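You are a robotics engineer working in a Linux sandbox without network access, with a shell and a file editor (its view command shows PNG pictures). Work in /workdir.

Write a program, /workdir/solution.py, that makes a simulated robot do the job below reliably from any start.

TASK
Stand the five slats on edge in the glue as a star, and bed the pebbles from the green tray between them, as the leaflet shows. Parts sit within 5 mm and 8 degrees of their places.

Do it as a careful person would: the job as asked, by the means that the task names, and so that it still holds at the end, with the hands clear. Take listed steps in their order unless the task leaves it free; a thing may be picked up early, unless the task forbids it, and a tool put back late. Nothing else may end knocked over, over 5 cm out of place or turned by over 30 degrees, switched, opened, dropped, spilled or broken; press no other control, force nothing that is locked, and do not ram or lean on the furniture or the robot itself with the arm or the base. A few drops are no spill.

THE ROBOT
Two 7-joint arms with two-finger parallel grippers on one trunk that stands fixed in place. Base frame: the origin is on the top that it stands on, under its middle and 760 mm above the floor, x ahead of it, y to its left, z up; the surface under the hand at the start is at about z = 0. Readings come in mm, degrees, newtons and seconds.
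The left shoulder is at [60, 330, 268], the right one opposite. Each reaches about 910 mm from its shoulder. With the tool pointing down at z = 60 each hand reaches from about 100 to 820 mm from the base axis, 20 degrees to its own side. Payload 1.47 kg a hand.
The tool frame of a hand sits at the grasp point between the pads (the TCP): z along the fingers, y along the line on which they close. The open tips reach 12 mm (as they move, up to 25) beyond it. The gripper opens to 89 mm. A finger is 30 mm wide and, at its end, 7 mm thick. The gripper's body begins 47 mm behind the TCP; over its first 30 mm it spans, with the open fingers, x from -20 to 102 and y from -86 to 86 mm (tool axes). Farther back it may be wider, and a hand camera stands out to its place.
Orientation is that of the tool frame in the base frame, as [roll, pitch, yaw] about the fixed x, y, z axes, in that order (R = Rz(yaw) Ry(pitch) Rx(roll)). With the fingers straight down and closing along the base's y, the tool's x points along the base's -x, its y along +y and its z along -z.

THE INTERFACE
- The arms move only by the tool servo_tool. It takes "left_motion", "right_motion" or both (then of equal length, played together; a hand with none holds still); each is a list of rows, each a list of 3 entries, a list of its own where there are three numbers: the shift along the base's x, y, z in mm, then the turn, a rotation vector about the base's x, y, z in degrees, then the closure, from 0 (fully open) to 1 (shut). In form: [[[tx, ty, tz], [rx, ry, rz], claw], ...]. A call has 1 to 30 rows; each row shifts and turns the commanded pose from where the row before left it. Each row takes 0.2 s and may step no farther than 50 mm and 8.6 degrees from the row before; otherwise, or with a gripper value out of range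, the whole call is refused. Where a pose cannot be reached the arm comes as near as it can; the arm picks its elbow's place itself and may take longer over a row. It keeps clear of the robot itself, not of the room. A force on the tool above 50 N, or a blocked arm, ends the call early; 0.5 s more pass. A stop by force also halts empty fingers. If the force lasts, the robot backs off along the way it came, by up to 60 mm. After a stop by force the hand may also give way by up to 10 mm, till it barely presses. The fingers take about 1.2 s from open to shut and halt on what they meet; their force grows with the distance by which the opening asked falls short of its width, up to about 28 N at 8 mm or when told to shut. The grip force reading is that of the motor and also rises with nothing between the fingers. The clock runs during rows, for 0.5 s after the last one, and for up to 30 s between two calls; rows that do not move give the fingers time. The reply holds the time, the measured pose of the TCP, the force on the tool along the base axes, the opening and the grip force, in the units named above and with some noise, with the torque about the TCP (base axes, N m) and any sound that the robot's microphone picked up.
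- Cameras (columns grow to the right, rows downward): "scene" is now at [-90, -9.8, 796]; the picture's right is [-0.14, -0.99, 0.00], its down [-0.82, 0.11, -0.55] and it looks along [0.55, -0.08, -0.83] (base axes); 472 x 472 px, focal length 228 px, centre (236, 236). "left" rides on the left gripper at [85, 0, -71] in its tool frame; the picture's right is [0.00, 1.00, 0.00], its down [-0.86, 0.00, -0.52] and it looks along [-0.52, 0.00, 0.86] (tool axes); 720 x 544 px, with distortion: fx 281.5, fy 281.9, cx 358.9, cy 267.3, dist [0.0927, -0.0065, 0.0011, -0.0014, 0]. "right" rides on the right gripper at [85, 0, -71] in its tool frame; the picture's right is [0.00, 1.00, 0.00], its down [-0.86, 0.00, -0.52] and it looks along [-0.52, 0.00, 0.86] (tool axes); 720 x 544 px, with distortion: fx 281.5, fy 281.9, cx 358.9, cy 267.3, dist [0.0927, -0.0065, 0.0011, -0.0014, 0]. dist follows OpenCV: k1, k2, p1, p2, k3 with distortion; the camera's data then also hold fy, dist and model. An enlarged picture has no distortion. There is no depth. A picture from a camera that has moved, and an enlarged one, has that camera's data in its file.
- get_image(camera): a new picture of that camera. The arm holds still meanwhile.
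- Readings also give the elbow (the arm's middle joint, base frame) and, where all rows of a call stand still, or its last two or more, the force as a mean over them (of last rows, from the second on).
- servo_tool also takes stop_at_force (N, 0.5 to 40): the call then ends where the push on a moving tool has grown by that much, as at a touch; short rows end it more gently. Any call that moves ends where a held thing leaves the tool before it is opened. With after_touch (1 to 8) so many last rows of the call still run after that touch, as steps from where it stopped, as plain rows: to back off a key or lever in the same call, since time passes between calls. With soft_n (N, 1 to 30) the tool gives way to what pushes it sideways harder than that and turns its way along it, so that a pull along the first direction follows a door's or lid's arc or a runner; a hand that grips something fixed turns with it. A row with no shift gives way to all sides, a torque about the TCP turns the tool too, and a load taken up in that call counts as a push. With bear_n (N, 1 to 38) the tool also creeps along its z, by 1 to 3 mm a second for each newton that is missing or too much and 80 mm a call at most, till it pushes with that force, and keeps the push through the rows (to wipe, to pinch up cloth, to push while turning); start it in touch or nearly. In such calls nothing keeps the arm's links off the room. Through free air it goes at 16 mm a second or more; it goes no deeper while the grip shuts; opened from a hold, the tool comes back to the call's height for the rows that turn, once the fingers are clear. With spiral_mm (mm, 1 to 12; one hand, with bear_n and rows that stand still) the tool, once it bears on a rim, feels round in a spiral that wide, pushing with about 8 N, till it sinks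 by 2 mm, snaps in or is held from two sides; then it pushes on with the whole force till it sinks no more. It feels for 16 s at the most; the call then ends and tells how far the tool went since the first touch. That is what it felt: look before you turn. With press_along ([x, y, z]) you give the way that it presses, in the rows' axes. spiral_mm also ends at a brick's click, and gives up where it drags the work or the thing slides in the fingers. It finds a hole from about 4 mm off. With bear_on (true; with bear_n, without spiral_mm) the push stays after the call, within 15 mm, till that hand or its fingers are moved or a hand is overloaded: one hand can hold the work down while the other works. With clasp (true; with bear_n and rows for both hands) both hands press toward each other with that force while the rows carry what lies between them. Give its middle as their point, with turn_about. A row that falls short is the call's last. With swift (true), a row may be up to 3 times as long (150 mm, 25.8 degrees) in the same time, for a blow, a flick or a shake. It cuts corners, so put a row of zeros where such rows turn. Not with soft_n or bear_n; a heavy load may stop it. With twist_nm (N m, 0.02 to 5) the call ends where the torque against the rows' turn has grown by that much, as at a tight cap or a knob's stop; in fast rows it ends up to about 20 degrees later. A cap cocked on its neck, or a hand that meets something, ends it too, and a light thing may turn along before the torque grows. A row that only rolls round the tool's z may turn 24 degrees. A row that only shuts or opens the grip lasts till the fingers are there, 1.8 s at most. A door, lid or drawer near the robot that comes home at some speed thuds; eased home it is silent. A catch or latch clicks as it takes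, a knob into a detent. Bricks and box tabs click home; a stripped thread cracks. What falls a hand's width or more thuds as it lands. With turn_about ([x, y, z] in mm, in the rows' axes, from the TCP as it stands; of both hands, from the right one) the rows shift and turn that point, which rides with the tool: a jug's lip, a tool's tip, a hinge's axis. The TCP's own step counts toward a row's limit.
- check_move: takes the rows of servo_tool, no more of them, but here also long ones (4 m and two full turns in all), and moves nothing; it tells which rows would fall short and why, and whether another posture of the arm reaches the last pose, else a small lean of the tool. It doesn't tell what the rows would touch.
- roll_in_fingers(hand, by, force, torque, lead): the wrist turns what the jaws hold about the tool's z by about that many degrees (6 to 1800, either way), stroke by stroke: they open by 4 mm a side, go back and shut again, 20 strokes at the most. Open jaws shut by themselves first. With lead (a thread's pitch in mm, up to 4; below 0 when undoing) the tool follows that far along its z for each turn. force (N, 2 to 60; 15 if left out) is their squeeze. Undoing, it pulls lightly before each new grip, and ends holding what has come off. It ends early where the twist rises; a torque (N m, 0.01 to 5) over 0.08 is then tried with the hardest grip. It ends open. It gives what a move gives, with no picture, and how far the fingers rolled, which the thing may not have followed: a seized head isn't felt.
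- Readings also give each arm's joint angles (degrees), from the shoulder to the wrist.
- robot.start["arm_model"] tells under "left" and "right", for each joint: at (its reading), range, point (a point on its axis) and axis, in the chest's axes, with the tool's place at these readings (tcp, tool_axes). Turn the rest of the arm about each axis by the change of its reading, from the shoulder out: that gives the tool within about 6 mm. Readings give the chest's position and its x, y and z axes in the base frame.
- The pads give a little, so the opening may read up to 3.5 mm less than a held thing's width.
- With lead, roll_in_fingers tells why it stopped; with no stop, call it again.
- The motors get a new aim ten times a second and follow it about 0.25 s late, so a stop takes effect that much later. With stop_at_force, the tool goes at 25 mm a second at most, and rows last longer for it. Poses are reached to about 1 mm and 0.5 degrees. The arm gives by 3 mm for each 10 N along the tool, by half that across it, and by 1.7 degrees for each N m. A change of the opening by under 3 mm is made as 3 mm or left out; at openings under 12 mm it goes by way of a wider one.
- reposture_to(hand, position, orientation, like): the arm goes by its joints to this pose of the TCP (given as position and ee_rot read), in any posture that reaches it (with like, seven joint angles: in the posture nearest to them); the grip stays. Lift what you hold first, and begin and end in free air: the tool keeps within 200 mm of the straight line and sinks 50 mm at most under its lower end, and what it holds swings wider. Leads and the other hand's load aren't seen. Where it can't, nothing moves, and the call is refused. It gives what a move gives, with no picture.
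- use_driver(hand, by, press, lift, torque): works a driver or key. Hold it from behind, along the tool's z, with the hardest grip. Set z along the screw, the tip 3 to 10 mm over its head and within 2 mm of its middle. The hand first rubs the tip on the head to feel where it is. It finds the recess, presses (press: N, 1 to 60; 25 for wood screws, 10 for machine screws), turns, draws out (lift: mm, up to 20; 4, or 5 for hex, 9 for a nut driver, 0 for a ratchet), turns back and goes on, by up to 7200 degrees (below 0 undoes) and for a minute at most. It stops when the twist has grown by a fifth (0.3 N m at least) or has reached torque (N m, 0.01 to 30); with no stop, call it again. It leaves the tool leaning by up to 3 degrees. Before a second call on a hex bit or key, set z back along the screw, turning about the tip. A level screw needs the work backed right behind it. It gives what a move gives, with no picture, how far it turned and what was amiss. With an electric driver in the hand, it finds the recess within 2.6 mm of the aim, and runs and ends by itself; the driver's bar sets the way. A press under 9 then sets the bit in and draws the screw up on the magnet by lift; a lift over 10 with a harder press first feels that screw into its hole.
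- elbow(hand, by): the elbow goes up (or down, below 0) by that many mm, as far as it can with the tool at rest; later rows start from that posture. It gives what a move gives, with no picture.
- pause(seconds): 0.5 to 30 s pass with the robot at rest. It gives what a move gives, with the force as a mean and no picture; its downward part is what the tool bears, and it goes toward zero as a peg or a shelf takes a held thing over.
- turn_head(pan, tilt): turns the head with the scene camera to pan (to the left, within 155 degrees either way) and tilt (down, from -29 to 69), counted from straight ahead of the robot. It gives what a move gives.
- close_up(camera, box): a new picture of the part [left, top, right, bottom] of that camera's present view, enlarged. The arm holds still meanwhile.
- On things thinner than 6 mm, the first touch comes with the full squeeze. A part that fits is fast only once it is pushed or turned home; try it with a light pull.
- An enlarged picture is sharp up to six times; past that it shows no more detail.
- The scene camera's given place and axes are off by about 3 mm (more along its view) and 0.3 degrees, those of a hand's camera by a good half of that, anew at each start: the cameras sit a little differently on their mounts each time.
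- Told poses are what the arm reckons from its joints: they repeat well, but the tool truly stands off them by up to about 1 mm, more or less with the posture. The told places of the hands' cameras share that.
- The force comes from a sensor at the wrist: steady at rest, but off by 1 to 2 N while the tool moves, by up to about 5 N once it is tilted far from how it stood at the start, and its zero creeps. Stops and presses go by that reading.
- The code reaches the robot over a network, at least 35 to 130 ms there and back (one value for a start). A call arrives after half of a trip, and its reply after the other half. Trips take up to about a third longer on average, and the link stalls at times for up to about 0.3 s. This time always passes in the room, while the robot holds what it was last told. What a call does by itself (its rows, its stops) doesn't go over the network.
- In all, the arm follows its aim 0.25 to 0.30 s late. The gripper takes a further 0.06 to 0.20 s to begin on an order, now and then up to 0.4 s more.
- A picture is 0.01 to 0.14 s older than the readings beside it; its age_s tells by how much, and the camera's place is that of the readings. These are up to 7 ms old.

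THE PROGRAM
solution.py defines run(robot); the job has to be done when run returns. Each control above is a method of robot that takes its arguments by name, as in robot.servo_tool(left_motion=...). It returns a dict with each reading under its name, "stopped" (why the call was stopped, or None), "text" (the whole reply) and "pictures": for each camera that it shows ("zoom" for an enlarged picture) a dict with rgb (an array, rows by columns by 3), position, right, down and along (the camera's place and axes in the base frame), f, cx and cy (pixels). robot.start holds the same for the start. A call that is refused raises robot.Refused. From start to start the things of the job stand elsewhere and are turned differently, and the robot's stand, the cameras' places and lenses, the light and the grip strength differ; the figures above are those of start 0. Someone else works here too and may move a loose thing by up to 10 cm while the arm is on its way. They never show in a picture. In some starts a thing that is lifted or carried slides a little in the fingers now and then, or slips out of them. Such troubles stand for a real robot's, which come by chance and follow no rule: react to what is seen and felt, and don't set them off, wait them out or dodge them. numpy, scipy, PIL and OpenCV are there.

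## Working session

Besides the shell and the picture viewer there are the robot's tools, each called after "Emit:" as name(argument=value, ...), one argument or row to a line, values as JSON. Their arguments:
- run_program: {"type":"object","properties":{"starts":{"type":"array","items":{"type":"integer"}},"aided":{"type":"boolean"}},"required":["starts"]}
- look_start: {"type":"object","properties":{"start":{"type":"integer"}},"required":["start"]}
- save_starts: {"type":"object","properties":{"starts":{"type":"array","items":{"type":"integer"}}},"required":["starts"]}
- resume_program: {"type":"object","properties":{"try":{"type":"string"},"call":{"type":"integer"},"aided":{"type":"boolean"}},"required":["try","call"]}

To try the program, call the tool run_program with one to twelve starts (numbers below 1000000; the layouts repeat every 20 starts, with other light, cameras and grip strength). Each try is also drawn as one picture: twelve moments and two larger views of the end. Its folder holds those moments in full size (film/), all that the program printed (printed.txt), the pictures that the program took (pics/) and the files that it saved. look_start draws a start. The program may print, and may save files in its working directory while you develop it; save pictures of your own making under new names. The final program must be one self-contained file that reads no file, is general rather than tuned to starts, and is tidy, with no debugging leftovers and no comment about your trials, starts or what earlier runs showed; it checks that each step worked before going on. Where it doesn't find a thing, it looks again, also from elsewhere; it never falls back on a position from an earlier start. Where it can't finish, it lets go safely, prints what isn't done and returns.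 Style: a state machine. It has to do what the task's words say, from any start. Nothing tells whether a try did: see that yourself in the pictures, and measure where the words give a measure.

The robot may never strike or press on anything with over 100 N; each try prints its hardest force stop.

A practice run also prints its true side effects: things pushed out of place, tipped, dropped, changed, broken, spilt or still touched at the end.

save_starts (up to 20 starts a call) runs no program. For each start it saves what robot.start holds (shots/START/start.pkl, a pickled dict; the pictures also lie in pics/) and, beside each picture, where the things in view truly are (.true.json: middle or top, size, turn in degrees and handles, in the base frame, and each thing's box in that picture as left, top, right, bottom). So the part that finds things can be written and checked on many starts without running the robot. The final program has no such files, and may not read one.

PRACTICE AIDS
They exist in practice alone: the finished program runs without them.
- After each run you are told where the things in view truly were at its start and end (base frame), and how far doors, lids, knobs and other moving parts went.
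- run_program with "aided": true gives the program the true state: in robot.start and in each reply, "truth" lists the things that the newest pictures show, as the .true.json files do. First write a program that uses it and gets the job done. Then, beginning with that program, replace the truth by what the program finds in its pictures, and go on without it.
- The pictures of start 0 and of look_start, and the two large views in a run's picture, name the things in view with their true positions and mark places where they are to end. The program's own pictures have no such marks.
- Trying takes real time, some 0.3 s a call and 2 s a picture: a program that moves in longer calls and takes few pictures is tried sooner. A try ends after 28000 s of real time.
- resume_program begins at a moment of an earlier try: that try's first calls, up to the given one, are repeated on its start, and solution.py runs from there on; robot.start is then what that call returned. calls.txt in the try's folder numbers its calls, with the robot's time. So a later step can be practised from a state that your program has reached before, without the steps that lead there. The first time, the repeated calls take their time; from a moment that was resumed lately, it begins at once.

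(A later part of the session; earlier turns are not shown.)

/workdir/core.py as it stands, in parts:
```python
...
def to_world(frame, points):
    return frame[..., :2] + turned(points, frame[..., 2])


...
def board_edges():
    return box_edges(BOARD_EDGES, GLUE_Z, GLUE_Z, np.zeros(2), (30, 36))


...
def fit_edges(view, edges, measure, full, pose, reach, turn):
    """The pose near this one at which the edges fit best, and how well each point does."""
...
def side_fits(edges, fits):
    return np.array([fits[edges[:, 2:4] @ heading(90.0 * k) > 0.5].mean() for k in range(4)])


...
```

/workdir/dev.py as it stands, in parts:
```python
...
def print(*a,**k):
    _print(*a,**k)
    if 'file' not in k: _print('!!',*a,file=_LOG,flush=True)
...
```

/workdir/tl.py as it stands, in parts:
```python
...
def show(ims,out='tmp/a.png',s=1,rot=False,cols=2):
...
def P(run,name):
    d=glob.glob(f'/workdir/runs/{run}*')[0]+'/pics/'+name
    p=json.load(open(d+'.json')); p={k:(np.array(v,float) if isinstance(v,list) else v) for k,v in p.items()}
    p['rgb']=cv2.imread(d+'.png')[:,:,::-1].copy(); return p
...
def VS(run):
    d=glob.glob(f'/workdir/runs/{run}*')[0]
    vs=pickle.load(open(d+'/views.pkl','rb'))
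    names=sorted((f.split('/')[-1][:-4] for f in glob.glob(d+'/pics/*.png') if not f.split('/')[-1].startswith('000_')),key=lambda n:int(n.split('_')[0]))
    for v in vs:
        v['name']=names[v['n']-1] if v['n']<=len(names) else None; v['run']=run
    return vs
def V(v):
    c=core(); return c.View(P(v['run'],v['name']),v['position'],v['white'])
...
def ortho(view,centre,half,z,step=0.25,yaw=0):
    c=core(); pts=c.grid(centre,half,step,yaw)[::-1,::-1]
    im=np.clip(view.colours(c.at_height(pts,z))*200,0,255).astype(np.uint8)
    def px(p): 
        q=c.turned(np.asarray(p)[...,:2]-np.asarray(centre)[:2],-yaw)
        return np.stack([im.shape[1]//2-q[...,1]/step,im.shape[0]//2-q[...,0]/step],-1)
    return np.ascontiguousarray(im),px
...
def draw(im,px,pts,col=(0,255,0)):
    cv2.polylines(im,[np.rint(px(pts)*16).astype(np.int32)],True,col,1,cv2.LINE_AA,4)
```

Emit:
run_program(
  starts=[3,4,5],
  aided=true,
)

```text
start 3: the program ran to its end; ended at 1012 s after 503 calls; force stops 0; side effects: none; picture: runs/013_start3/film.png
truly, at the start (base frame, mm): painted slat middle [336.0, 251.0, 19.0], turned -64.0 degrees; painted slat middle [353.0, 215.0, 19.0], turned -64.0 degrees; painted slat middle [370.0, 179.0, 19.0], turned -64.0 degrees; painted slat middle [388.0, 143.0, 19.0], turned -64.0 degrees; painted slat middle [405.0, 107.0, 19.0], turned -64.0 degrees; oval pebble middle [504.0, -254.0, 13.0], turned -5.0 degrees; oval pebble middle [450.0, -403.0, 13.0], turned 4.0 degrees; oval pebble middle [509.0, -402.0, 12.0], turned -11.0 degrees; oval pebble middle [395.0, -302.0, 12.0], turned -10.0 degrees; oval pebble middle [509.0, -350.0, 12.0], turned -10.0 degrees; oval pebble middle [396.0, -201.0, 12.0], turned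 4.0 degrees; oval pebble middle [507.0, -202.0, 12.0], turned -23.0 degrees; oval pebble middle [393.0, -253.0, 12.0], turned -20.0 degrees; oval pebble middle [396.0, -403.0, 12.0], turned -15.0 degrees; oval pebble middle [449.0, -303.0, 12.0], turned 12.0 degrees; oval pebble middle [448.0, -253.0, 12.0], turned 16.0 degrees
truly, at the end (base frame, mm): painted slat middle [307.0, -85.0, 19.0], turned -50.0 degrees; painted slat middle [410.0, -83.0, 19.0], turned -126.0 degrees; painted slat middle [304.0, -7.0, 19.0], turned -126.0 degrees; painted slat middle [409.0, -5.0, 19.0], turned -51.0 degrees; painted slat middle [357.0, -44.0, 19.0], turned 1.0 degrees; oval pebble middle [316.0, -46.0, 17.0], turned 2.0 degrees; oval pebble middle [282.0, -28.0, 17.0], turned -69.0 degrees; oval pebble middle [282.0, -67.0, 17.0], turned -107.0 degrees; oval pebble middle [433.0, -22.0, 17.0], turned -109.0 degrees; oval pebble middle [507.0, -202.0, 12.0], turned -23.0 degrees; oval pebble middle [381.0, -87.0, 16.0], turned -74.0 degrees; oval pebble middle [396.0, -403.0, 12.0], turned -15.0 degrees; oval pebble middle [449.0, -303.0, 12.0], turned 12.0 degrees; oval pebble middle [448.0, -253.0, 12.0], turned 16.0 degrees; oval pebble middle [452.0, -202.0, 12.0], turned 19.0 degrees; oval pebble middle [396.0, -351.0, 12.0], turned -5.0 degrees
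FIND: no black part is to be found
FIND: no black part is to be found
FIND: no black part is to be found
FIND: no black part is to be found
FIND: no black part is to be found
FIND: no black part is to be found
FIND: no black part is to be found
FIND: no black part is to be found
FIND: no black part is to be found
Not done: the black part at [20.0, 43.0] on the board.
Not done: the black part at [-20.0, 43.0] on the board.
Not done: the black part at [20.0, -43.0] on the board.
Not done: the black part at [-20.0, -43.0] on the board.
Not done: the grey part at [46.0, 61.0] on the board.
Not done: the grey part at [-46.0, 61.0] on the board.
Not done: the grey part at [46.0, -61.0] on the board.
Not done: the grey part at [-46.0, -61.0] on the board.

start 4: the program ran to its end; ended at 572 s after 302 calls; force stops 0; side effects: none; picture: runs/013_start4/film.png
truly, at the start (base frame, mm): painted slat middle [312.0, 267.0, 19.0], turned -83.0 degrees; painted slat middle [317.0, 227.0, 19.0], turned -83.0 degrees; painted slat middle [322.0, 187.0, 19.0], turned -83.0 degrees; painted slat middle [326.0, 147.0, 19.0], turned -83.0 degrees; painted slat middle [331.0, 108.0, 19.0], turned -83.0 degrees; oval pebble middle [504.0, -254.0, 13.0], turned -5.0 degrees; oval pebble middle [450.0, -403.0, 13.0], turned 4.0 degrees; oval pebble middle [509.0, -402.0, 12.0], turned -11.0 degrees; oval pebble middle [395.0, -302.0, 12.0], turned -10.0 degrees; oval pebble middle [509.0, -350.0, 12.0], turned -10.0 degrees; oval pebble middle [396.0, -201.0, 12.0], turned 4.0 degrees; oval pebble middle [507.0, -202.0, 12.0], turned -23.0 degrees; oval pebble middle [393.0, -253.0, 12.0], turned -20.0 degrees; oval pebble middle [396.0, -403.0, 12.0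], turned -15.0 degrees; oval pebble middle [449.0, -303.0, 12.0], turned 12.0 degrees; oval pebble middle [448.0, -253.0, 12.0], turned 16.0 degrees
truly, at the end (base frame, mm): painted slat middle [307.0, -87.0, 19.0], turned -51.0 degrees; painted slat middle [412.0, -83.0, 19.0], turned -126.0 degrees; painted slat middle [305.0, -8.0, 19.0], turned -126.0 degrees; painted slat middle [409.0, -7.0, 19.0], turned -51.0 degrees; painted slat middle [358.0, -46.0, 19.0], turned 2.0 degrees; oval pebble middle [504.0, -254.0, 13.0], turned -5.0 degrees; oval pebble middle [450.0, -403.0, 13.0], turned 4.0 degrees; oval pebble middle [395.0, -302.0, 12.0], turned -10.0 degrees; oval pebble middle [396.0, -201.0, 12.0], turned 4.0 degrees; oval pebble middle [507.0, -202.0, 12.0], turned -23.0 degrees; oval pebble middle [393.0, -253.0, 12.0], turned -20.0 degrees; oval pebble middle [396.0, -403.0, 12.0], turned -15.0 degrees; oval pebble middle [449.0, -303.0, 12.0], turned 12.0 degrees; oval pebble middle [448.0, -253.0, 12.0], turned 16.0 degrees; oval pebble middle [452.0, -202.0, 12.0], turned 19.0 degrees; oval pebble middle [396.0, -351.0, 12.0], turned -5.0 degrees
REVIEW: the glued board is not to be seen
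REVIEW: the glued board is not to be seen
REVIEW: the glued board is not to be seen
REVIEW: the glued board is not to be seen
REVIEW: the glued board is not to be seen
REVIEW: the glued board is not to be seen
REVIEW: the glued board is not to be seen
REVIEW: the glued board is not to be seen
REVIEW: the glued board is not to be seen
Not done: the red part at [43.0, 0.0] on the board.
Not done: the red part at [-43.0, 0.0] on the board.
Not done: the tan part at [75.0, 20.0] on the board.
Not done: the tan part at [-75.0, 20.0] on the board.
Not done: the tan part at [75.0, -20.0] on the board.
Not done: the tan part at [-75.0, -20.0] on the board.
Not done: the black part at [20.0, 43.0] on the board.
Not done: the black part at [-20.0, 43.0] on the board.
Not done: the black part at [20.0, -43.0] on the board.
Not done: the black part at [-20.0, -43.0] on the board.
Not done: the grey part at [46.0, 61.0] on the board.
Not done: the grey part at [-46.0, 61.0] on the board.
Not done: the grey part at [46.0, -61.0] on the board.
Not done: the grey part at [-46.0, -61.0] on the board.

start 5: the program ran to its end; ended at 228 s after 111 calls; force stops 0; side effects: none; picture: runs/013_start5/film.png
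truly, at the start (base frame, mm): painted slat middle [389.0, 255.0, 19.0], turned -92.0 degrees; painted slat middle [388.0, 215.0, 19.0], turned -92.0 degrees; painted slat middle [387.0, 175.0, 19.0], turned -92.0 degrees; painted slat middle [385.0, 135.0, 19.0], turned -92.0 degrees; painted slat middle [384.0, 95.0, 19.0], turned -92.0 degrees; oval pebble middle [504.0, -254.0, 13.0], turned -5.0 degrees; oval pebble middle [450.0, -403.0, 13.0], turned 4.0 degrees; oval pebble middle [509.0, -402.0, 12.0], turned -11.0 degrees; oval pebble middle [395.0, -302.0, 12.0], turned -10.0 degrees; oval pebble middle [509.0, -350.0, 12.0], turned -10.0 degrees; oval pebble middle [396.0, -201.0, 12.0], turned 4.0 degrees; oval pebble middle [507.0, -202.0, 12.0], turned -23.0 degrees; oval pebble middle [393.0, -253.0, 12.0], turned -20.0 degrees; oval pebble middle [396.0, -403.0, 12.0], turned -15.0 degrees; oval pebble middle [464.0, -316.0, 12.0], turned -119.0 degrees; oval pebble middle [448.0, -253.0, 12.0], turned 16.0 degrees
truly, at the end (base frame, mm): painted slat middle [389.0, 255.0, 19.0], turned -92.0 degrees; painted slat middle [388.0, 215.0, 19.0], turned -92.0 degrees; painted slat middle [387.0, 175.0, 19.0], turned -92.0 degrees; painted slat middle [408.0, -6.0, 19.0], turned 130.0 degrees; painted slat middle [358.0, -45.0, 19.0], turned 2.0 degrees; oval pebble middle [450.0, -403.0, 13.0], turned 4.0 degrees; oval pebble middle [395.0, -302.0, 12.0], turned -10.0 degrees; oval pebble middle [396.0, -201.0, 12.0], turned 4.0 degrees; oval pebble middle [393.0, -253.0, 12.0], turned -20.0 degrees; oval pebble middle [396.0, -403.0, 12.0], turned -15.0 degrees; oval pebble middle [464.0, -316.0, 12.0], turned -119.0 degrees; oval pebble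 middle [448.0, -253.0, 12.0], turned 16.0 degrees; oval pebble middle [452.0, -202.0, 12.0], turned 19.0 degrees; oval pebble middle [396.0, -351.0, 12.0], turned -5.0 degrees; speckled round pebble middle [313.0, -443.0, 10.0], turned -109.0 degrees; large speckled angular pebble middle [312.0, -470.0, 9.0], turned 99.0 degrees
PICK: the slat part is no longer where it was
PICK: the slat part is no longer where it was
PICK: the slat part is no longer where it was
PICK: the slat part is no longer where it was
PICK: the slat part is no longer where it was
PICK: the slat part is no longer where it was
PICK: the slat part is no longer where it was
PICK: the slat part is no longer where it was
PICK: the slat part is no longer where it was
Not done: the slat part at [-50.0, 38.0] on the board.
Not done: the slat part at [50.0, -38.0] on the board.
Not done: the slat part at [-50.0, -38.0] on the board.
Not done: the red part at [43.0, 0.0] on the board.
Not done: the red part at [-43.0, 0.0] on the board.
Not done: the tan part at [75.0, 20.0] on the board.
Not done: the tan part at [-75.0, 20.0] on the board.
Not done: the tan part at [75.0, -20.0] on the board.
Not done: the tan part at [-75.0, -20.0] on the board.
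Not done: the black part at [20.0, 43.0] on the board.
Not done: the black part at [-20.0, 43.0] on the board.
Not done: the black part at [20.0, -43.0] on the board.
Not done: the black part at [-20.0, -43.0] on the board.
Not done: the grey part at [46.0, 61.0] on the board.
Not done: the grey part at [-46.0, 61.0] on the board.
Not done: the grey part at [46.0, -61.0] on the board.
Not done: the grey part at [-46.0, -61.0] on the board.
```

```bash
cd /workdir; grep -v "sink\| pick (\| carry (\| set_down (" runs/013_start3/log.txt | cut -c1-200 | sed -n 28,125p
```

```text
122 t235 p26 review (1.7) board [358.6, -45.77, 1.54] white [170.0, 154.0, 147.0] n 5
       slat [-50.1, -37.6, 38.0] err [-1.5, -0.7, -0.0] 1.6 up True ex True [truth d [-1.1, 0.4] z 19.0 dyaw 0 tilt 0]
124 t238 p27 review (1.8) board [357.55, -45.48, 1.61] white [176.0, 160.0, 152.0] n 5
       slat [-50.1, -37.6, 38.0] err [-1.5, -0.8, 0.0] 1.7 up True ex True [truth d [-0.1, 0.3] z 19.0 dyaw 0 tilt 0]
      pebble red ([503.7, -253.9, -5.2], True, (1.0, 1.0, 0.028, 0.02, 0.57, [1.0, 0.7099999785423279])) [truth d [0.3, -0.1] z 13.0 dyaw 0 tilt 0]
133 t254 p30 find (4.0) red [503.7, -253.9, -5.2] 4.0 True of 14 [truth d [0.3, -0.1] z 13.0 dyaw 0 tilt 0]
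133 t254 p30 plan (2.0) grasp [10.0, -0.5, 0.0] w 24.1 4.5 4.0 cost 0.5 to [42.6, 0.0, 0.0] shift [1.0, -0.0] room 1.0
      pebble red ([503.5, -253.4, -1.5], True, (1.0, 1.0, 0.125, -0.03, 0.18, [0.9200000166893005, 0.800000011920929])) [truth d [0.5, -0.6] z 13.0 dyaw -3 tilt 0]
      register [-0.15, 0.09, -0.16]
      pebble red ([400.8, -44.4, 1.6], True, (1.0, 0.99, 0.026, 0.02, 0.78, [1.0, 0.6299999952316284])) [truth d [0.2, -0.6] z 17.0 dyaw -1 tilt 0]
154 t299 p34 review (2.9) board [357.6, -45.25, 1.67] white [186.0, 169.0, 161.0] n 6
       red [42.6, 0.0, 0.0] err [0.7, -0.3, -0.1] 0.7 up True ex True [truth d [0.1, -0.7] z 17.0 dyaw -1 tilt 0]
      pebble red ([449.4, -402.8, 4.5], True, (1.0, 1.0, 0.034, 0.03, 0.5, [1.0, 0.6700000166893005])) [truth d [0.6, -0.2] z 13.0 dyaw -0 tilt 0]
159 t309 p36 find (3.8) red [449.4, -402.8, 4.5] 4.0 True of 13 [truth d [0.6, -0.2] z 13.0 dyaw -0 tilt 0]
159 t309 p36 plan (9.1) grasp [-0.4, 0.1, 260.0] w 28.9 4.5 4.0 cost 0.1 to TRAY shift [449.5, -363.0, 46.7] room 39.7
      pebble red ([448.7, -402.0, 168.0], False, (0.96, 0.99, 0.206, 0.03, 0.69, [0.7400000095367432, 0.8799999952316284])) [truth d [1.3, -1.0] z 13.0 dyaw -164 tilt 0]
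      pebble red ([448.7, -363.5, 47.3], True, (1.0, 1.0, 0.035, 0.03, 0.87, [1.0, 0.6899999976158142])) [truth d [1.3, 0.5] z 13.0 dyaw -0 tilt 0]
177 t356 p39 find (3.2) red [448.7, -363.5, 47.3] 4.0 True of 13 [truth d [1.3, 0.5] z 13.0 dyaw -0 tilt 0]
177 t356 p39 plan (1.1) grasp [-12.0, -0.5, 180.0] w 24.1 4.5 4.0 cost 1.3 to [-42.6, 0.0, 0.0] shift [0.0, 0.0] room 1.2
      pebble red ([448.6, -364.1, 48.5], True, (0.93, 0.97, 0.147, 0.04, 0.91, [0.8700000047683716, 0.75])) [truth d [1.4, 1.1] z 13.0 dyaw -2 tilt 0]
      register [0.14, 0.2, -0.01]
      pebble red ([316.0, -46.2, 1.7], True, (0.99, 1.0, 0.034, 0.04, 0.76, [0.9900000095367432, 0.6800000071525574])) [truth d [0.0, 0.2] z 17.0 dyaw 0 tilt 0]
197 t393 p43 review (2.7) board [357.5, -45.43, 1.64] white [171.0, 156.0, 148.0] n 7
       red [-42.6, 0.0, 0.0] err [1.1, 0.2, 0.1] 1.1 up True ex True [truth d [-0.0, 0.4] z 17.0 dyaw 0 tilt 0]
      pebble tan ([396.7, -201.5, 4.4], True, (0.96, 0.94, 0.038, 0.0, 0.81, [0.9700000286102295, 0.7799999713897705])) [truth d [-0.7, 0.5] z 12.0 dyaw -0 tilt 0]
201 t402 p45 find (2.8) tan [396.7, -201.5, 4.4] 4.0 True of 12 [truth d [-0.7, 0.5] z 12.0 dyaw -0 tilt 0]
201 t402 p45 plan (0.6) grasp [0.2, 7.0, 85.0] w 28.9 4.5 4.0 cost 0.2 to [75.2, 19.8, -110.0] shift [-0.0, 0.0] room 1.0
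      pebble tan ([396.8, -202.2, 6.6], True, (0.85, 0.68, 0.119, 0.01, 0.87, [0.7200000286102295, 0.6800000071525574])) [truth d [-0.8, 1.2] z 12.0 dyaw -3 tilt 0]
      register [0.0, 0.25, -0.14]
      pebble tan ([431.5, -23.5, -101.5], True, (0.86, 0.75, 0.047, -0.02, 0.94, [0.8600000143051147, 0.6800000071525574])) [truth d [0.5, 0.5] z 17.0 dyaw -1 tilt 0]
223 t449 p49 review (2.5) board [357.61, -45.6, 1.64] white [172.0, 155.0, 148.0] n 8
       tan [75.2, 19.8, -110.0] err [-0.8, 0.2, 6.9] 0.8 up True ex True [truth d [0.6, 0.5] z 17.0 dyaw -1 tilt 0]
223 t449 p49 find (0.0) tan [431.4, -23.5, -101.5] 8.3 True of 11 [truth d [0.6, 0.5] z 17.0 dyaw -1 tilt 0]
223 t449 p49 plan (0.3) grasp [0.5, 10.0, 85.0] w 28.9 4.5 4.0 cost 0.4 to [75.2, 19.8, -110.0] shift [-0.0, 0.0] room 3.4
      pebble tan ([431.3, -23.3, -99.3], True, (0.75, 0.22, 0.105, 0.03, 1.0, [0.6499999761581421, 0.5699999928474426])) [truth d [0.7, 0.3] z 17.0 dyaw -3 tilt 0]
      register [-0.1, 0.17, -0.08]
      pebble tan ([432.5, -23.6, -108.6], True, (0.87, 0.78, 0.042, -0.03, 0.63, [0.8799999952316284, 0.6600000262260437])) [truth d [0.5, 0.6] z 17.0 dyaw -0 tilt 0]
244 t490 p53 review (2.2) board [357.21, -45.6, 1.61] white [168.0, 152.0, 145.0] n 8
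       tan [75.2, 19.8, -110.0] err [0.3, 0.2, -0.2] 0.4 up True ex True [truth d [0.9, 0.5] z 17.0 dyaw -0 tilt 0]
      pebble tan ([395.2, -302.9, -10.0], True, (0.96, 0.94, 0.044, -0.01, 0.78, [0.9599999785423279, 0.7900000214576721])) [truth d [-0.2, 0.9] z 12.0 dyaw 0 tilt 0]
248 t498 p55 find (3.3) tan [395.2, -302.9, -10.0] 4.0 True of 11 [truth d [-0.2, 0.9] z 12.0 dyaw 0 tilt 0]
248 t498 p55 plan (1.1) grasp [0.2, -7.0, 275.0] w 28.7 4.5 4.0 cost 0.4 to [-75.2, 19.8, -70.0] shift [0.0, 0.0] room 2.3
      pebble tan ([394.4, -303.5, 134.9], False, (0.71, 0.21, 0.141, 0.18, 0.97, [0.5600000023841858, 0.6100000143051147])) [truth d [0.6, 1.5] z 12.0 dyaw -145 tilt 0]
      register [-0.03, 0.11, -0.03]
      pebble tan ([281.5, -29.0, -68.7], True, (0.9, 0.83, 0.039, -0.02, 0.62, [0.9200000166893005, 0.7300000190734863])) [truth d [0.5, 1.0] z 17.0 dyaw -0 tilt 0]
268 t536 p59 review (2.8) board [357.74, -45.82, 1.72] white [156.0, 141.0, 133.0] n 9
       tan [-75.2, 19.8, -70.0] err [0.1, -1.1, -0.4] 1.1 up True ex True [truth d [-0.1, 1.3] z 17.0 dyaw -0 tilt 0]
      pebble tan ([508.9, -350.1, -9.9], True, (0.97, 0.95, 0.044, -0.01, 0.79, [0.9700000286102295, 0.7900000214576721])) [truth d [0.1, 0.1] z 12.0 dyaw -0 tilt 0]
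273 t546 p61 find (3.4) tan [508.9, -350.1, -9.9] 4.0 True of 8 [truth d [0.1, 0.1] z 12.0 dyaw -0 tilt 0]
273 t546 p61 plan (2.1) grasp [0.2, -0.4, 20.0] w 25.1 4.5 4.0 cost 0.6 to [-75.2, -19.8, -110.0] shift [-1.0, 0.0] room 1.0
      pebble tan ([508.5, -350.9, 159.6], False, (0.79, 0.39, 0.152, 0.05, 0.65, [0.6200000047683716, 0.699999988079071])) [truth d [0.5, 0.9] z 12.0 dyaw -170 tilt 0]
      register [-0.74, 0.55, -0.03]
      pebble tan ([281.7, -68.4, -106.7], True, (0.89, 0.81, 0.047, -0.01, 0.37, [0.8999999761581421, 0.699999988079071])) [truth d [0.3, 1.4] z 17.0 dyaw -0 tilt 0]
294 t595 p65 review (3.7) board [357.64, -45.62, 1.77] white [155.0, 140.0, 132.0] n 10
       tan [-75.2, -19.8, -110.0] err [-1.0, -1.0, 1.5] 1.4 up True ex True [truth d [-0.1, 1.7] z 17.0 dyaw -0 tilt 0]
      pebble tan ([508.9, -403.2, -10.7], True, (0.97, 0.95, 0.044, 0.0, 0.8, [0.9700000286102295, 0.7799999713897705])) [truth d [0.1, 1.2] z 12.0 dyaw -0 tilt 0]
298 t604 p67 find (3.8) tan [508.9, -403.2, -10.7] 4.0 True of 7 [truth d [0.1, 1.2] z 12.0 dyaw -0 tilt 0]
298 t604 p67 plan (10.4) grasp [-0.4, -0.1, 280.0] w 28.5 4.5 1.8 cost 1.8 to TRAY shift [461.5, -363.0, -68.2] room 39.1
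      pebble tan ([507.9, -404.0, 138.8], False, (0.67, 0.27, 0.152, 0.17, 0.86, [0.5099999904632568, 0.5899999737739563])) [truth d [1.1, 2.0] z 12.0 dyaw -150 tilt 0]
      pebble tan ([461.5, -363.1, -67.6], True, (0.97, 0.96, 0.043, -0.01, 0.86, [0.9800000190734863, 0.7799999713897705])) [truth d [0.5, 1.1] z 12.0 dyaw -0 tilt 0]
317 t652 p70 find (3.2) tan [461.5, -363.1, -67.6] 4.0 True of 8 [truth d [0.5, 1.1] z 12.0 dyaw -0 tilt 0]
317 t652 p70 plan (1.2) grasp [0.0, 0.2, 350.0] w 23.5 4.5 4.0 cost 0.2 to [75.2, -19.8, -70.0] shift [0.9, -0.5] room 0.4
      pebble tan ([461.6, -363.5, 88.0], False, (0.8, 0.73, 0.121, -0.07, 0.86, [0.6000000238418579, 0.7099999785423279])) [truth d [0.4, 1.5] z 12.0 dyaw -156 tilt 0]
      register [0.3, 0.58, 0.02]
      pebble tan ([434.5, -62.8, -68.1], True, (0.89, 0.83, 0.044, -0.04, 0.28, [0.8999999761581421, 0.6499999761581421])) [truth d [0.5, 0.8] z 17.0 dyaw 0 tilt 0]
337 t693 p74 review (3.5) board [357.86, -45.27, 1.71] white [151.0, 135.0, 125.0] n 11
       tan [75.2, -19.8, -70.0] err [0.6, 0.1, 0.1] 0.6 up True ex True [truth d [0.8, 0.8] z 17.0 dyaw 0 tilt 0]
      pebble black ([393.0, -253.9, -20.2], True, (0.96, 0.92, 0.023, 0.11, 0.07, [0.9399999976158142, 0.7099999785423279])) [truth d [-0.0, 0.9] z 12.0 dyaw 0 tilt 0]
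342 t701 p76 find (1.7) black [393.0, -253.9, -20.2] 4.0 True of 4 [truth d [-0.0, 0.9] z 12.0 dyaw 0 tilt 0]
342 t701 p76 plan (56.3) grasp [16.9, 1.8, 5.0] w 20.9 4.5 4.0 cost 2.0 to [20.3, -42.6, -75.5] shift [0.9, -0.5] room 0.1
      pebble black ([393.0, -253.9, -21.7], True, (0.91, 0.84, 0.092, 0.1, 0.09, [0.8100000023841858, 0.6200000047683716])) [truth d [0.0, 0.9] z 12.0 dyaw 2 tilt 0]
      register [-0.32, 0.12, -0.17]
      pebble black None [truth d [1.1, 1.2] z 16.0 dyaw 1 tilt 0]
362 t772 p80 review (3.8) board [357.46, -45.17, 1.65] white [132.0, 117.0, 109.0] n 11
370 t784 p83 find (2.9)
!! FIND: no black part is to be found
370 t784 p83 recover (0.0) [392.8, -303.5, 238.2, 180.2, 19.9] op 88.5 j [2.0, -44.0, 3.0, 158.0, 0.0, 46.0, 4.0] el [-105.0, -334.0, 515.0] 
      pebble grey ([380.4, -89.5, -97.7], True, (0.87, 0.65, 0.137, -0.02, 0.86, [0.7300000190734863, 0.699999988079071])) [truth d [0.6, 2.5] z 16.0 dyaw 24 tilt 0]
375 t796 p85 review (4.9) board [357.79, -45.24, 1.71] white [147.0, 131.0, 122.0] n 12
      pebble black None [truth d [-0.9, 0.8] z 12.0 dyaw 1 tilt 0]
388 t814 p90 find (2.3)
!! FIND: no black part is to be found
388 t814 p90 recover (0.0) [322.4, -402.9, 123.1, 180.3, 7.8] op 88.5 j [-6.0, -39.0, -13.0, 170.0, -9.0, 41.0, -10.0] el [-86.0, -327.0, 527.0] 
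390 t818 p91 review (2.7) board [357.81, -45.13, 1.67] white [144.0, 130.0, 120.0] n 12
      pebble black None [truth d [-0.9, 0.8] z 12.0 dyaw 0 tilt 0]
403 t839 p96 find (3.5)
!! FIND: no black part is to be found
403 t839 p96 recover (0.0) [393.7, -303.0, 238.3, 180.2, 20.0] op 88.5 j [-8.0, -45.0, 13.0, 158.0, 11.0, 46.0, -3.0] el [-106.0, -295.0, 512.0] 
405 t844 p97 review (2.8) board [357.81, -45.13, 1.81] white [143.0, 127.0, 119.0] n 12
      pebble black None [truth d [-0.1, 0.6] z 12.0 dyaw -1 tilt 0]
      pebble black None [truth d [-1.1, 0.8] z 12.0 dyaw 1 tilt 0]
      pebble black None [truth d [-0.6, 0.8] z 12.0 dyaw 1 tilt 0]
423 t871 p104 find (4.1)
!! FIND: no black part is to be found
423 t871 p104 recover (0.0) [322.2, -403.4, 123.1, 179.9, 8.2] op 88.5 j [-7.0, -39.0, -12.0, 171.0, -8.0, 40.0, -11.0] el [-87.0, -322.0, 527.0] 
425 t875 p105 review (4.1) board [357.57, -45.02, 1.76] white [151.0, 135.0, 126.0] n 12
      pebble black None [truth d [0.1, 0.6] z 12.0 dyaw -1 tilt 0]
      pebble black None [truth d [-0.8, 0.8] z 12.0 dyaw 0 tilt 0]
```

```bash
cd /workdir; grep -v "sink\| carry (\| set_down (" runs/013_start4/log.txt | cut -c1-200 | sed -n 22,42p;  grep -v "sink\| carry (\| set_down (" runs/013_start5/log.txt | cut -c1-200 | sed -n 10,24p; python3 -c "
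from tl import *
a=VS('013_start4'); b=VS('013_start5'); e=VS('013_start3')
for v in a[22:34]: print(v['n'],v['name'],v['state'],v['side'],v['pose'].round(),v['white'].round())
for v in b[10:18]: print(v['n'],v['name'],v['state'],v['side'],v['pose'].round())
show([P('013_start4',a[26]['name'])['rgb'],P('013_start4',a[27]['name'])['rgb'],P('013_start5',b[13]['name'])['rgb'],P('013_start3',e[78]['name'])['rgb']])
"
```

```text
       slat [-50.1, 37.6, -38.0] err [-1.8, 1.9, 0.0] 2.6 up True ex True [truth d [-0.3, 0.2] z 19.0 dyaw 0 tilt 0]
83 t160 p20 find (1.6) slat [317.2, 227.0, 7.0] 8.0 True of 2 [truth d [-0.2, 0.0] z 19.0 dyaw 0 tilt 0]
83 t160 p20 plan (0.0) grasp [0.0, 0.0, 180.0] w 8.0 10.0 6.0 cost 0.0 to [50.1, -37.6, -38.0] shift [1.8, -1.1] room 50.0
91 t174 p21 pick (0.2) [317.0, 227.3, 76.4, 186.8, 0.1] op 8.0 j [82.0, -46.0, -68.0, 162.0, -55.0, 54.0, 68.0] el [79.0, 533.0, 485.0] [317.5, 227.3, 6.8]
      register [-0.32, 0.15, 0.09]
      pebble grey ([383.4, -44.8, 53.9], False, (0.42, 0.05, 0.218, 0.06, 0.59, [0.3700000047683716, 0.3700000047683716])) [truth d [12.6, -156.2] z 12.0 dyaw -50 tilt 0]
      pebble grey ([372.4, -70.5, 116.5], True, (0.42, 0.05, 0.195, -0.1, 0.33, [0.3799999952316284, 0.36000001430511475])) [truth d [23.6, -130.5] z 12.0 dyaw -112 tilt 0]
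107 t199 p25 review (3.4) board [358.31, -46.23, 1.63] white [210.0, 192.0, 182.0] n 7
       slat [50.1, -37.6, -38.0] err [3.1, -1.0, 0.2] 3.3 up True ex True [truth d [-0.6, 0.3] z 19.0 dyaw 0 tilt 0]
109 t203 p26 find (1.5) slat [312.9, 266.8, 7.0] 8.0 True of 1 [truth d [-0.9, 0.2] z 19.0 dyaw -0 tilt 0]
109 t203 p26 plan (0.0) grasp [0.0, 0.0, 180.0] w 8.0 10.0 6.0 cost 0.0 to [-50.1, -37.6, 38.0] shift [-1.8, -1.1] room 50.0
117 t216 p27 pick (0.1) [313.2, 266.5, 76.6, 187.0, 0.3] op 8.0 j [81.0, -74.0, -74.0, 163.0, -71.0, 79.0, 72.0] el [68.0, 612.0, 363.0] [313.1, 266.9, 6.9]
      register [-0.12, 0.18, 0.03]
      pebble grey ([372.4, -70.5, 117.7], True, (0.43, 0.05, 0.202, -0.05, 0.11, [0.38999998569488525, 0.3799999952316284])) [truth d [23.6, -130.5] z 12.0 dyaw -114 tilt 0]
153 t286 p39 review (18.9) board [358.66, -46.39, 1.8] white [208.0, 197.0, 192.0] n 8
       slat [-50.1, -37.6, 38.0] err [-2.0, -2.0, -0.2] 2.8 up True ex True [truth d [-0.9, 0.6] z 19.0 dyaw -1 tilt 0]
!! REVIEW: the glued board is not to be seen
153 t286 p39 recover (0.0) [423.4, -61.3, 214.5, 180.0, 19.8] op 88.8 j [31.0, -12.0, 10.0, 137.0, -16.0, 41.0, 52.0] el [46.0, -328.0, 565.0] 
172 t321 p48 review (13.6) board [358.66, -46.39, 1.8] white [208.0, 197.0, 192.0] n 8
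       slat [-50.1, -37.6, 38.0] err [-2.0, -2.0, -0.2] 2.8 up True ex True [truth d [-0.9, 0.6] z 19.0 dyaw -1 tilt 0]
!! REVIEW: the glued board is not to be seen
33 t71 p9 find (2.1) slat [385.8, 135.2, 177.9] 8.0 True of 5 [truth d [-0.8, -0.2] z 19.0 dyaw 0 tilt 0]
33 t71 p9 plan (0.0) grasp [0.0, 0.0, 0.0] w 8.0 10.0 6.0 cost 0.0 to [50.1, 37.6, 38.0] shift [1.8, 1.1] room 50.0
41 t85 p10 pick (0.1) [385.4, 135.3, 76.2, 178.5, -0.2] op 8.1 j [51.0, -1.0, -20.0, 147.0, -1.0, 34.0, 30.0] el [101.0, 308.0, 562.0] [385.5, 134.9, 178.0]
      register [-0.36, -0.39, -0.01]
51 t106 p12 review (1.8) board [357.51, -45.13, 1.57] white [198.0, 189.0, 177.0] n 2
       slat [50.1, 37.6, 38.0] err [1.9, 0.7, 0.0] 2.0 up True ex True [truth d [-0.4, -0.6] z 19.0 dyaw 0 tilt 0]
53 t111 p13 find (1.8) slat [387.3, 175.0, -2.0] 8.0 True of 3 [truth d [-0.3, -0.0] z 19.0 dyaw 0 tilt 0]
53 t111 p13 plan (0.0) grasp [0.0, 0.0, 180.0] w 8.0 10.0 6.0 cost 0.0 to [-50.1, 37.6, -38.0] shift [-1.8, 1.1] room 50.0
55 t116 p14 pick (0.1) [388.1, 175.5, 76.0, 178.1, -0.1] op 19.7 j [44.0, -4.0, -19.0, 150.0, -3.0, 34.0, 26.0] el [92.0, 323.0, 564.0] [387.3, 175.0, -2.0]
!! PICK: the slat part is no longer where it was
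55 t116 p14 recover (0.0) [388.1, 175.5, 76.0, 178.1, -0.1] op 19.7 j [44.0, -4.0, -19.0, 150.0, -3.0, 34.0, 26.0] el [92.0, 323.0, 564.0] 
57 t119 p15 review (2.0) board [357.5, -45.13, 1.64] white [181.0, 173.0, 162.0] n 2
59 t124 p16 find (1.7) slat [387.0, 175.1, -1.8] 8.0 True of 3 [truth d [0.0, -0.1] z 19.0 dyaw -0 tilt 0]
59 t124 p16 plan (0.0) grasp [0.0, 0.0, 180.0] w 8.0 10.0 6.0 cost 0.0 to [-50.1, 37.6, -38.0] shift [-1.8, 1.1] room 50.0
61 t128 p17 pick (0.1) [387.5, 174.7, 75.5, 178.1, -0.2] op 20.5 j [56.0, -5.0, -31.0, 150.0, -4.0, 34.0, 26.0] el [94.0, 327.0, 564.0] [387.0, 175.1, -1.8]
23 127_zoom review left [302. -46. 214. 180.  20.] [234. 214. 202.]
24 131_zoom review left [310. -46. 123. 180.   8.] [210. 192. 182.]
25 133_zoom review left [294. -68. 123. 180.   8.] [210. 192. 182.]
26 135_zoom find left [314. 194. 259. 180.  20.] [210. 192. 182.]
27 138_zoom pick left [312. 267.  76. 187.   0.] [210. 192. 182.]
28 147_left carry left [307. -86.  76. 220.  -0.] [210. 192. 182.]
29 157_zoom review left [302. -47. 215. 180.  20.] [210. 192. 182.]
30 160_zoom review left [300. -71. 123. 180.   8.] [181. 166. 158.]
31 165_zoom review right [303. -46. 215. 180.  20.] [208. 197. 192.]
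32 168_right review right [305.  -0. 334. 180.  20.] [208. 197. 192.]
33 171_zoom review right [426. -86. 214. 180.  20.] [208. 197. 192.]
34 173_right review right [ 275. -131.  334.  180.   20.] [208. 197. 192.]
11 056_left carry left [409.  -6.  76.  39.   0.]
12 066_zoom review left [302. -46. 214. 180.  20.]
13 068_zoom find left [311. 196. 259. 180.  20.]
14 071_zoom pick left [388. 176.  76. 178.  -0.]
15 073_zoom review left [301. -45. 215. 180.  20.]
16 076_zoom find left [312. 195. 260. 180.  20.]
17 078_zoom pick left [388. 175.  76. 178.  -0.]
18 082_zoom review left [302. -46. 214. 180.  20.]
```

View /workdir/tmp/a.png

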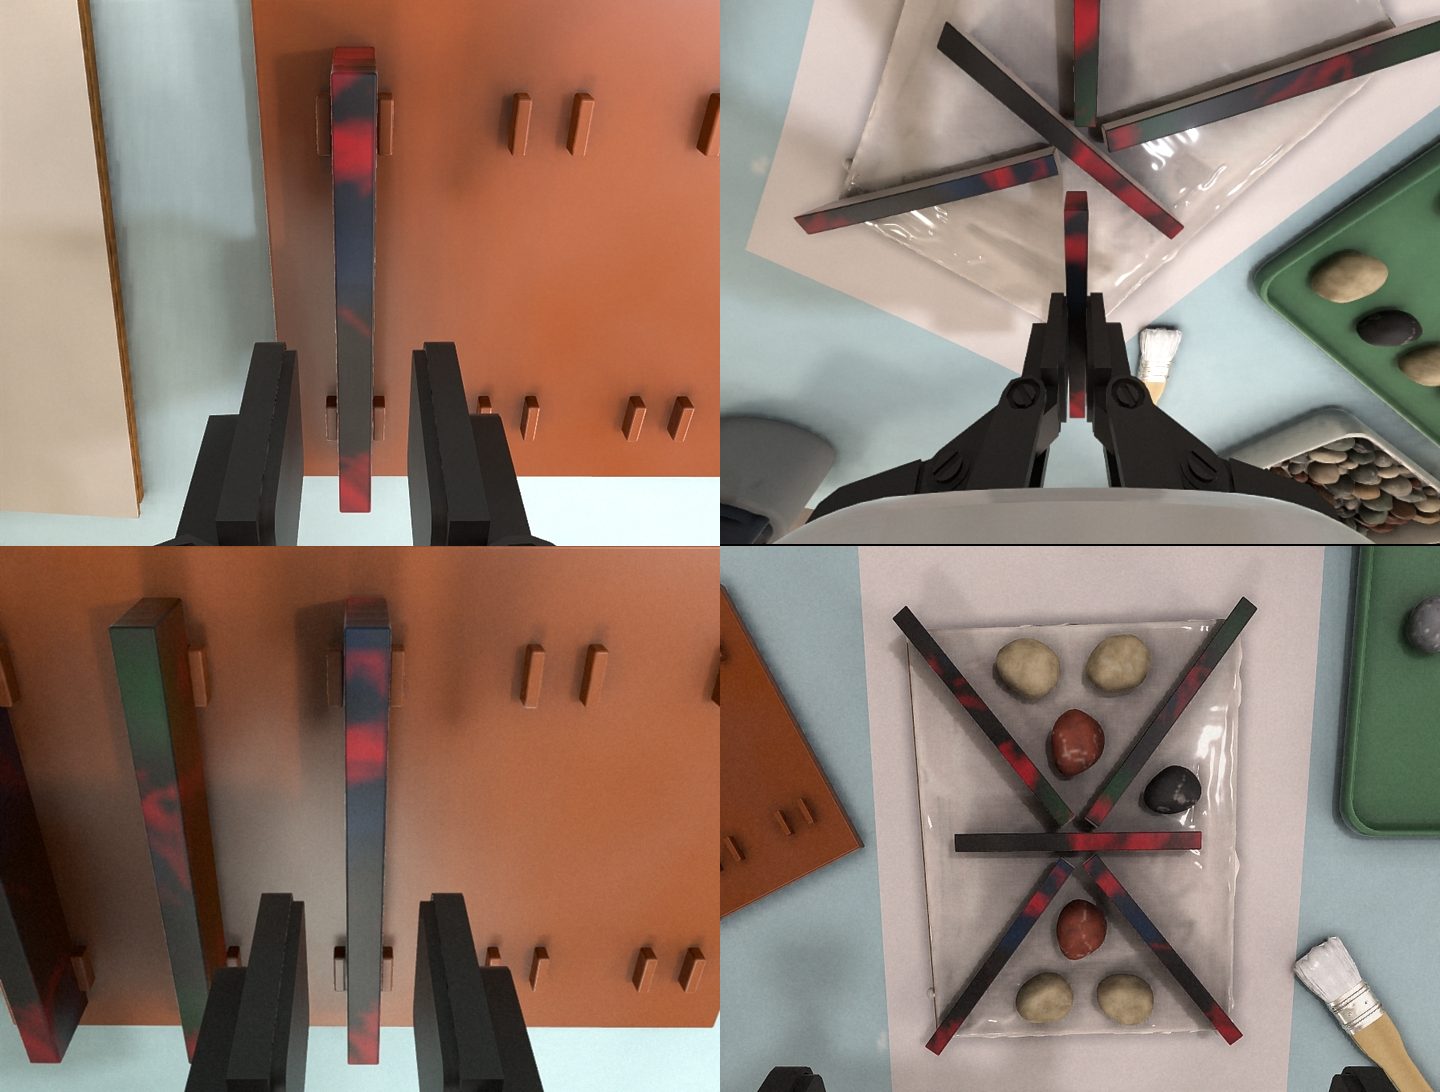

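```bash
cd /workdir; cat > t3.py <<'EOF'
from tl import *
import core as c, time
np.set_printoptions(linewidth=200,precision=2,suppress=True)
vs=VS('013_start4')
ims=[]
for n in ('157_zoom','165_zoom'):
    v=[v for v in vs if v['name']==n][0]
    view=V(v); b=v['ctx']['board']; e=c.board_edges()
    p,f=c.fit_edges(view,e,c.brightness,0.15,b,6,3); print(p,c.side_fits(e,f))
    im,px=ortho(view,b,(115,95),8.3,0.32)
    draw(im,px,c.to_world(p,np.array([(95,74.5),(-96.7,74.5),(-96.7,-75.2),(95,-75.2)])*1.03))
    ims.append(im)
show(ims)
EOF
python3 t3.py
```

```text
[358.66 -46.39   1.8 ] [0.8  0.79 0.73 0.61]
[356.09 -49.03   1.6 ] [0.82 0.83 0.   0.02]
```

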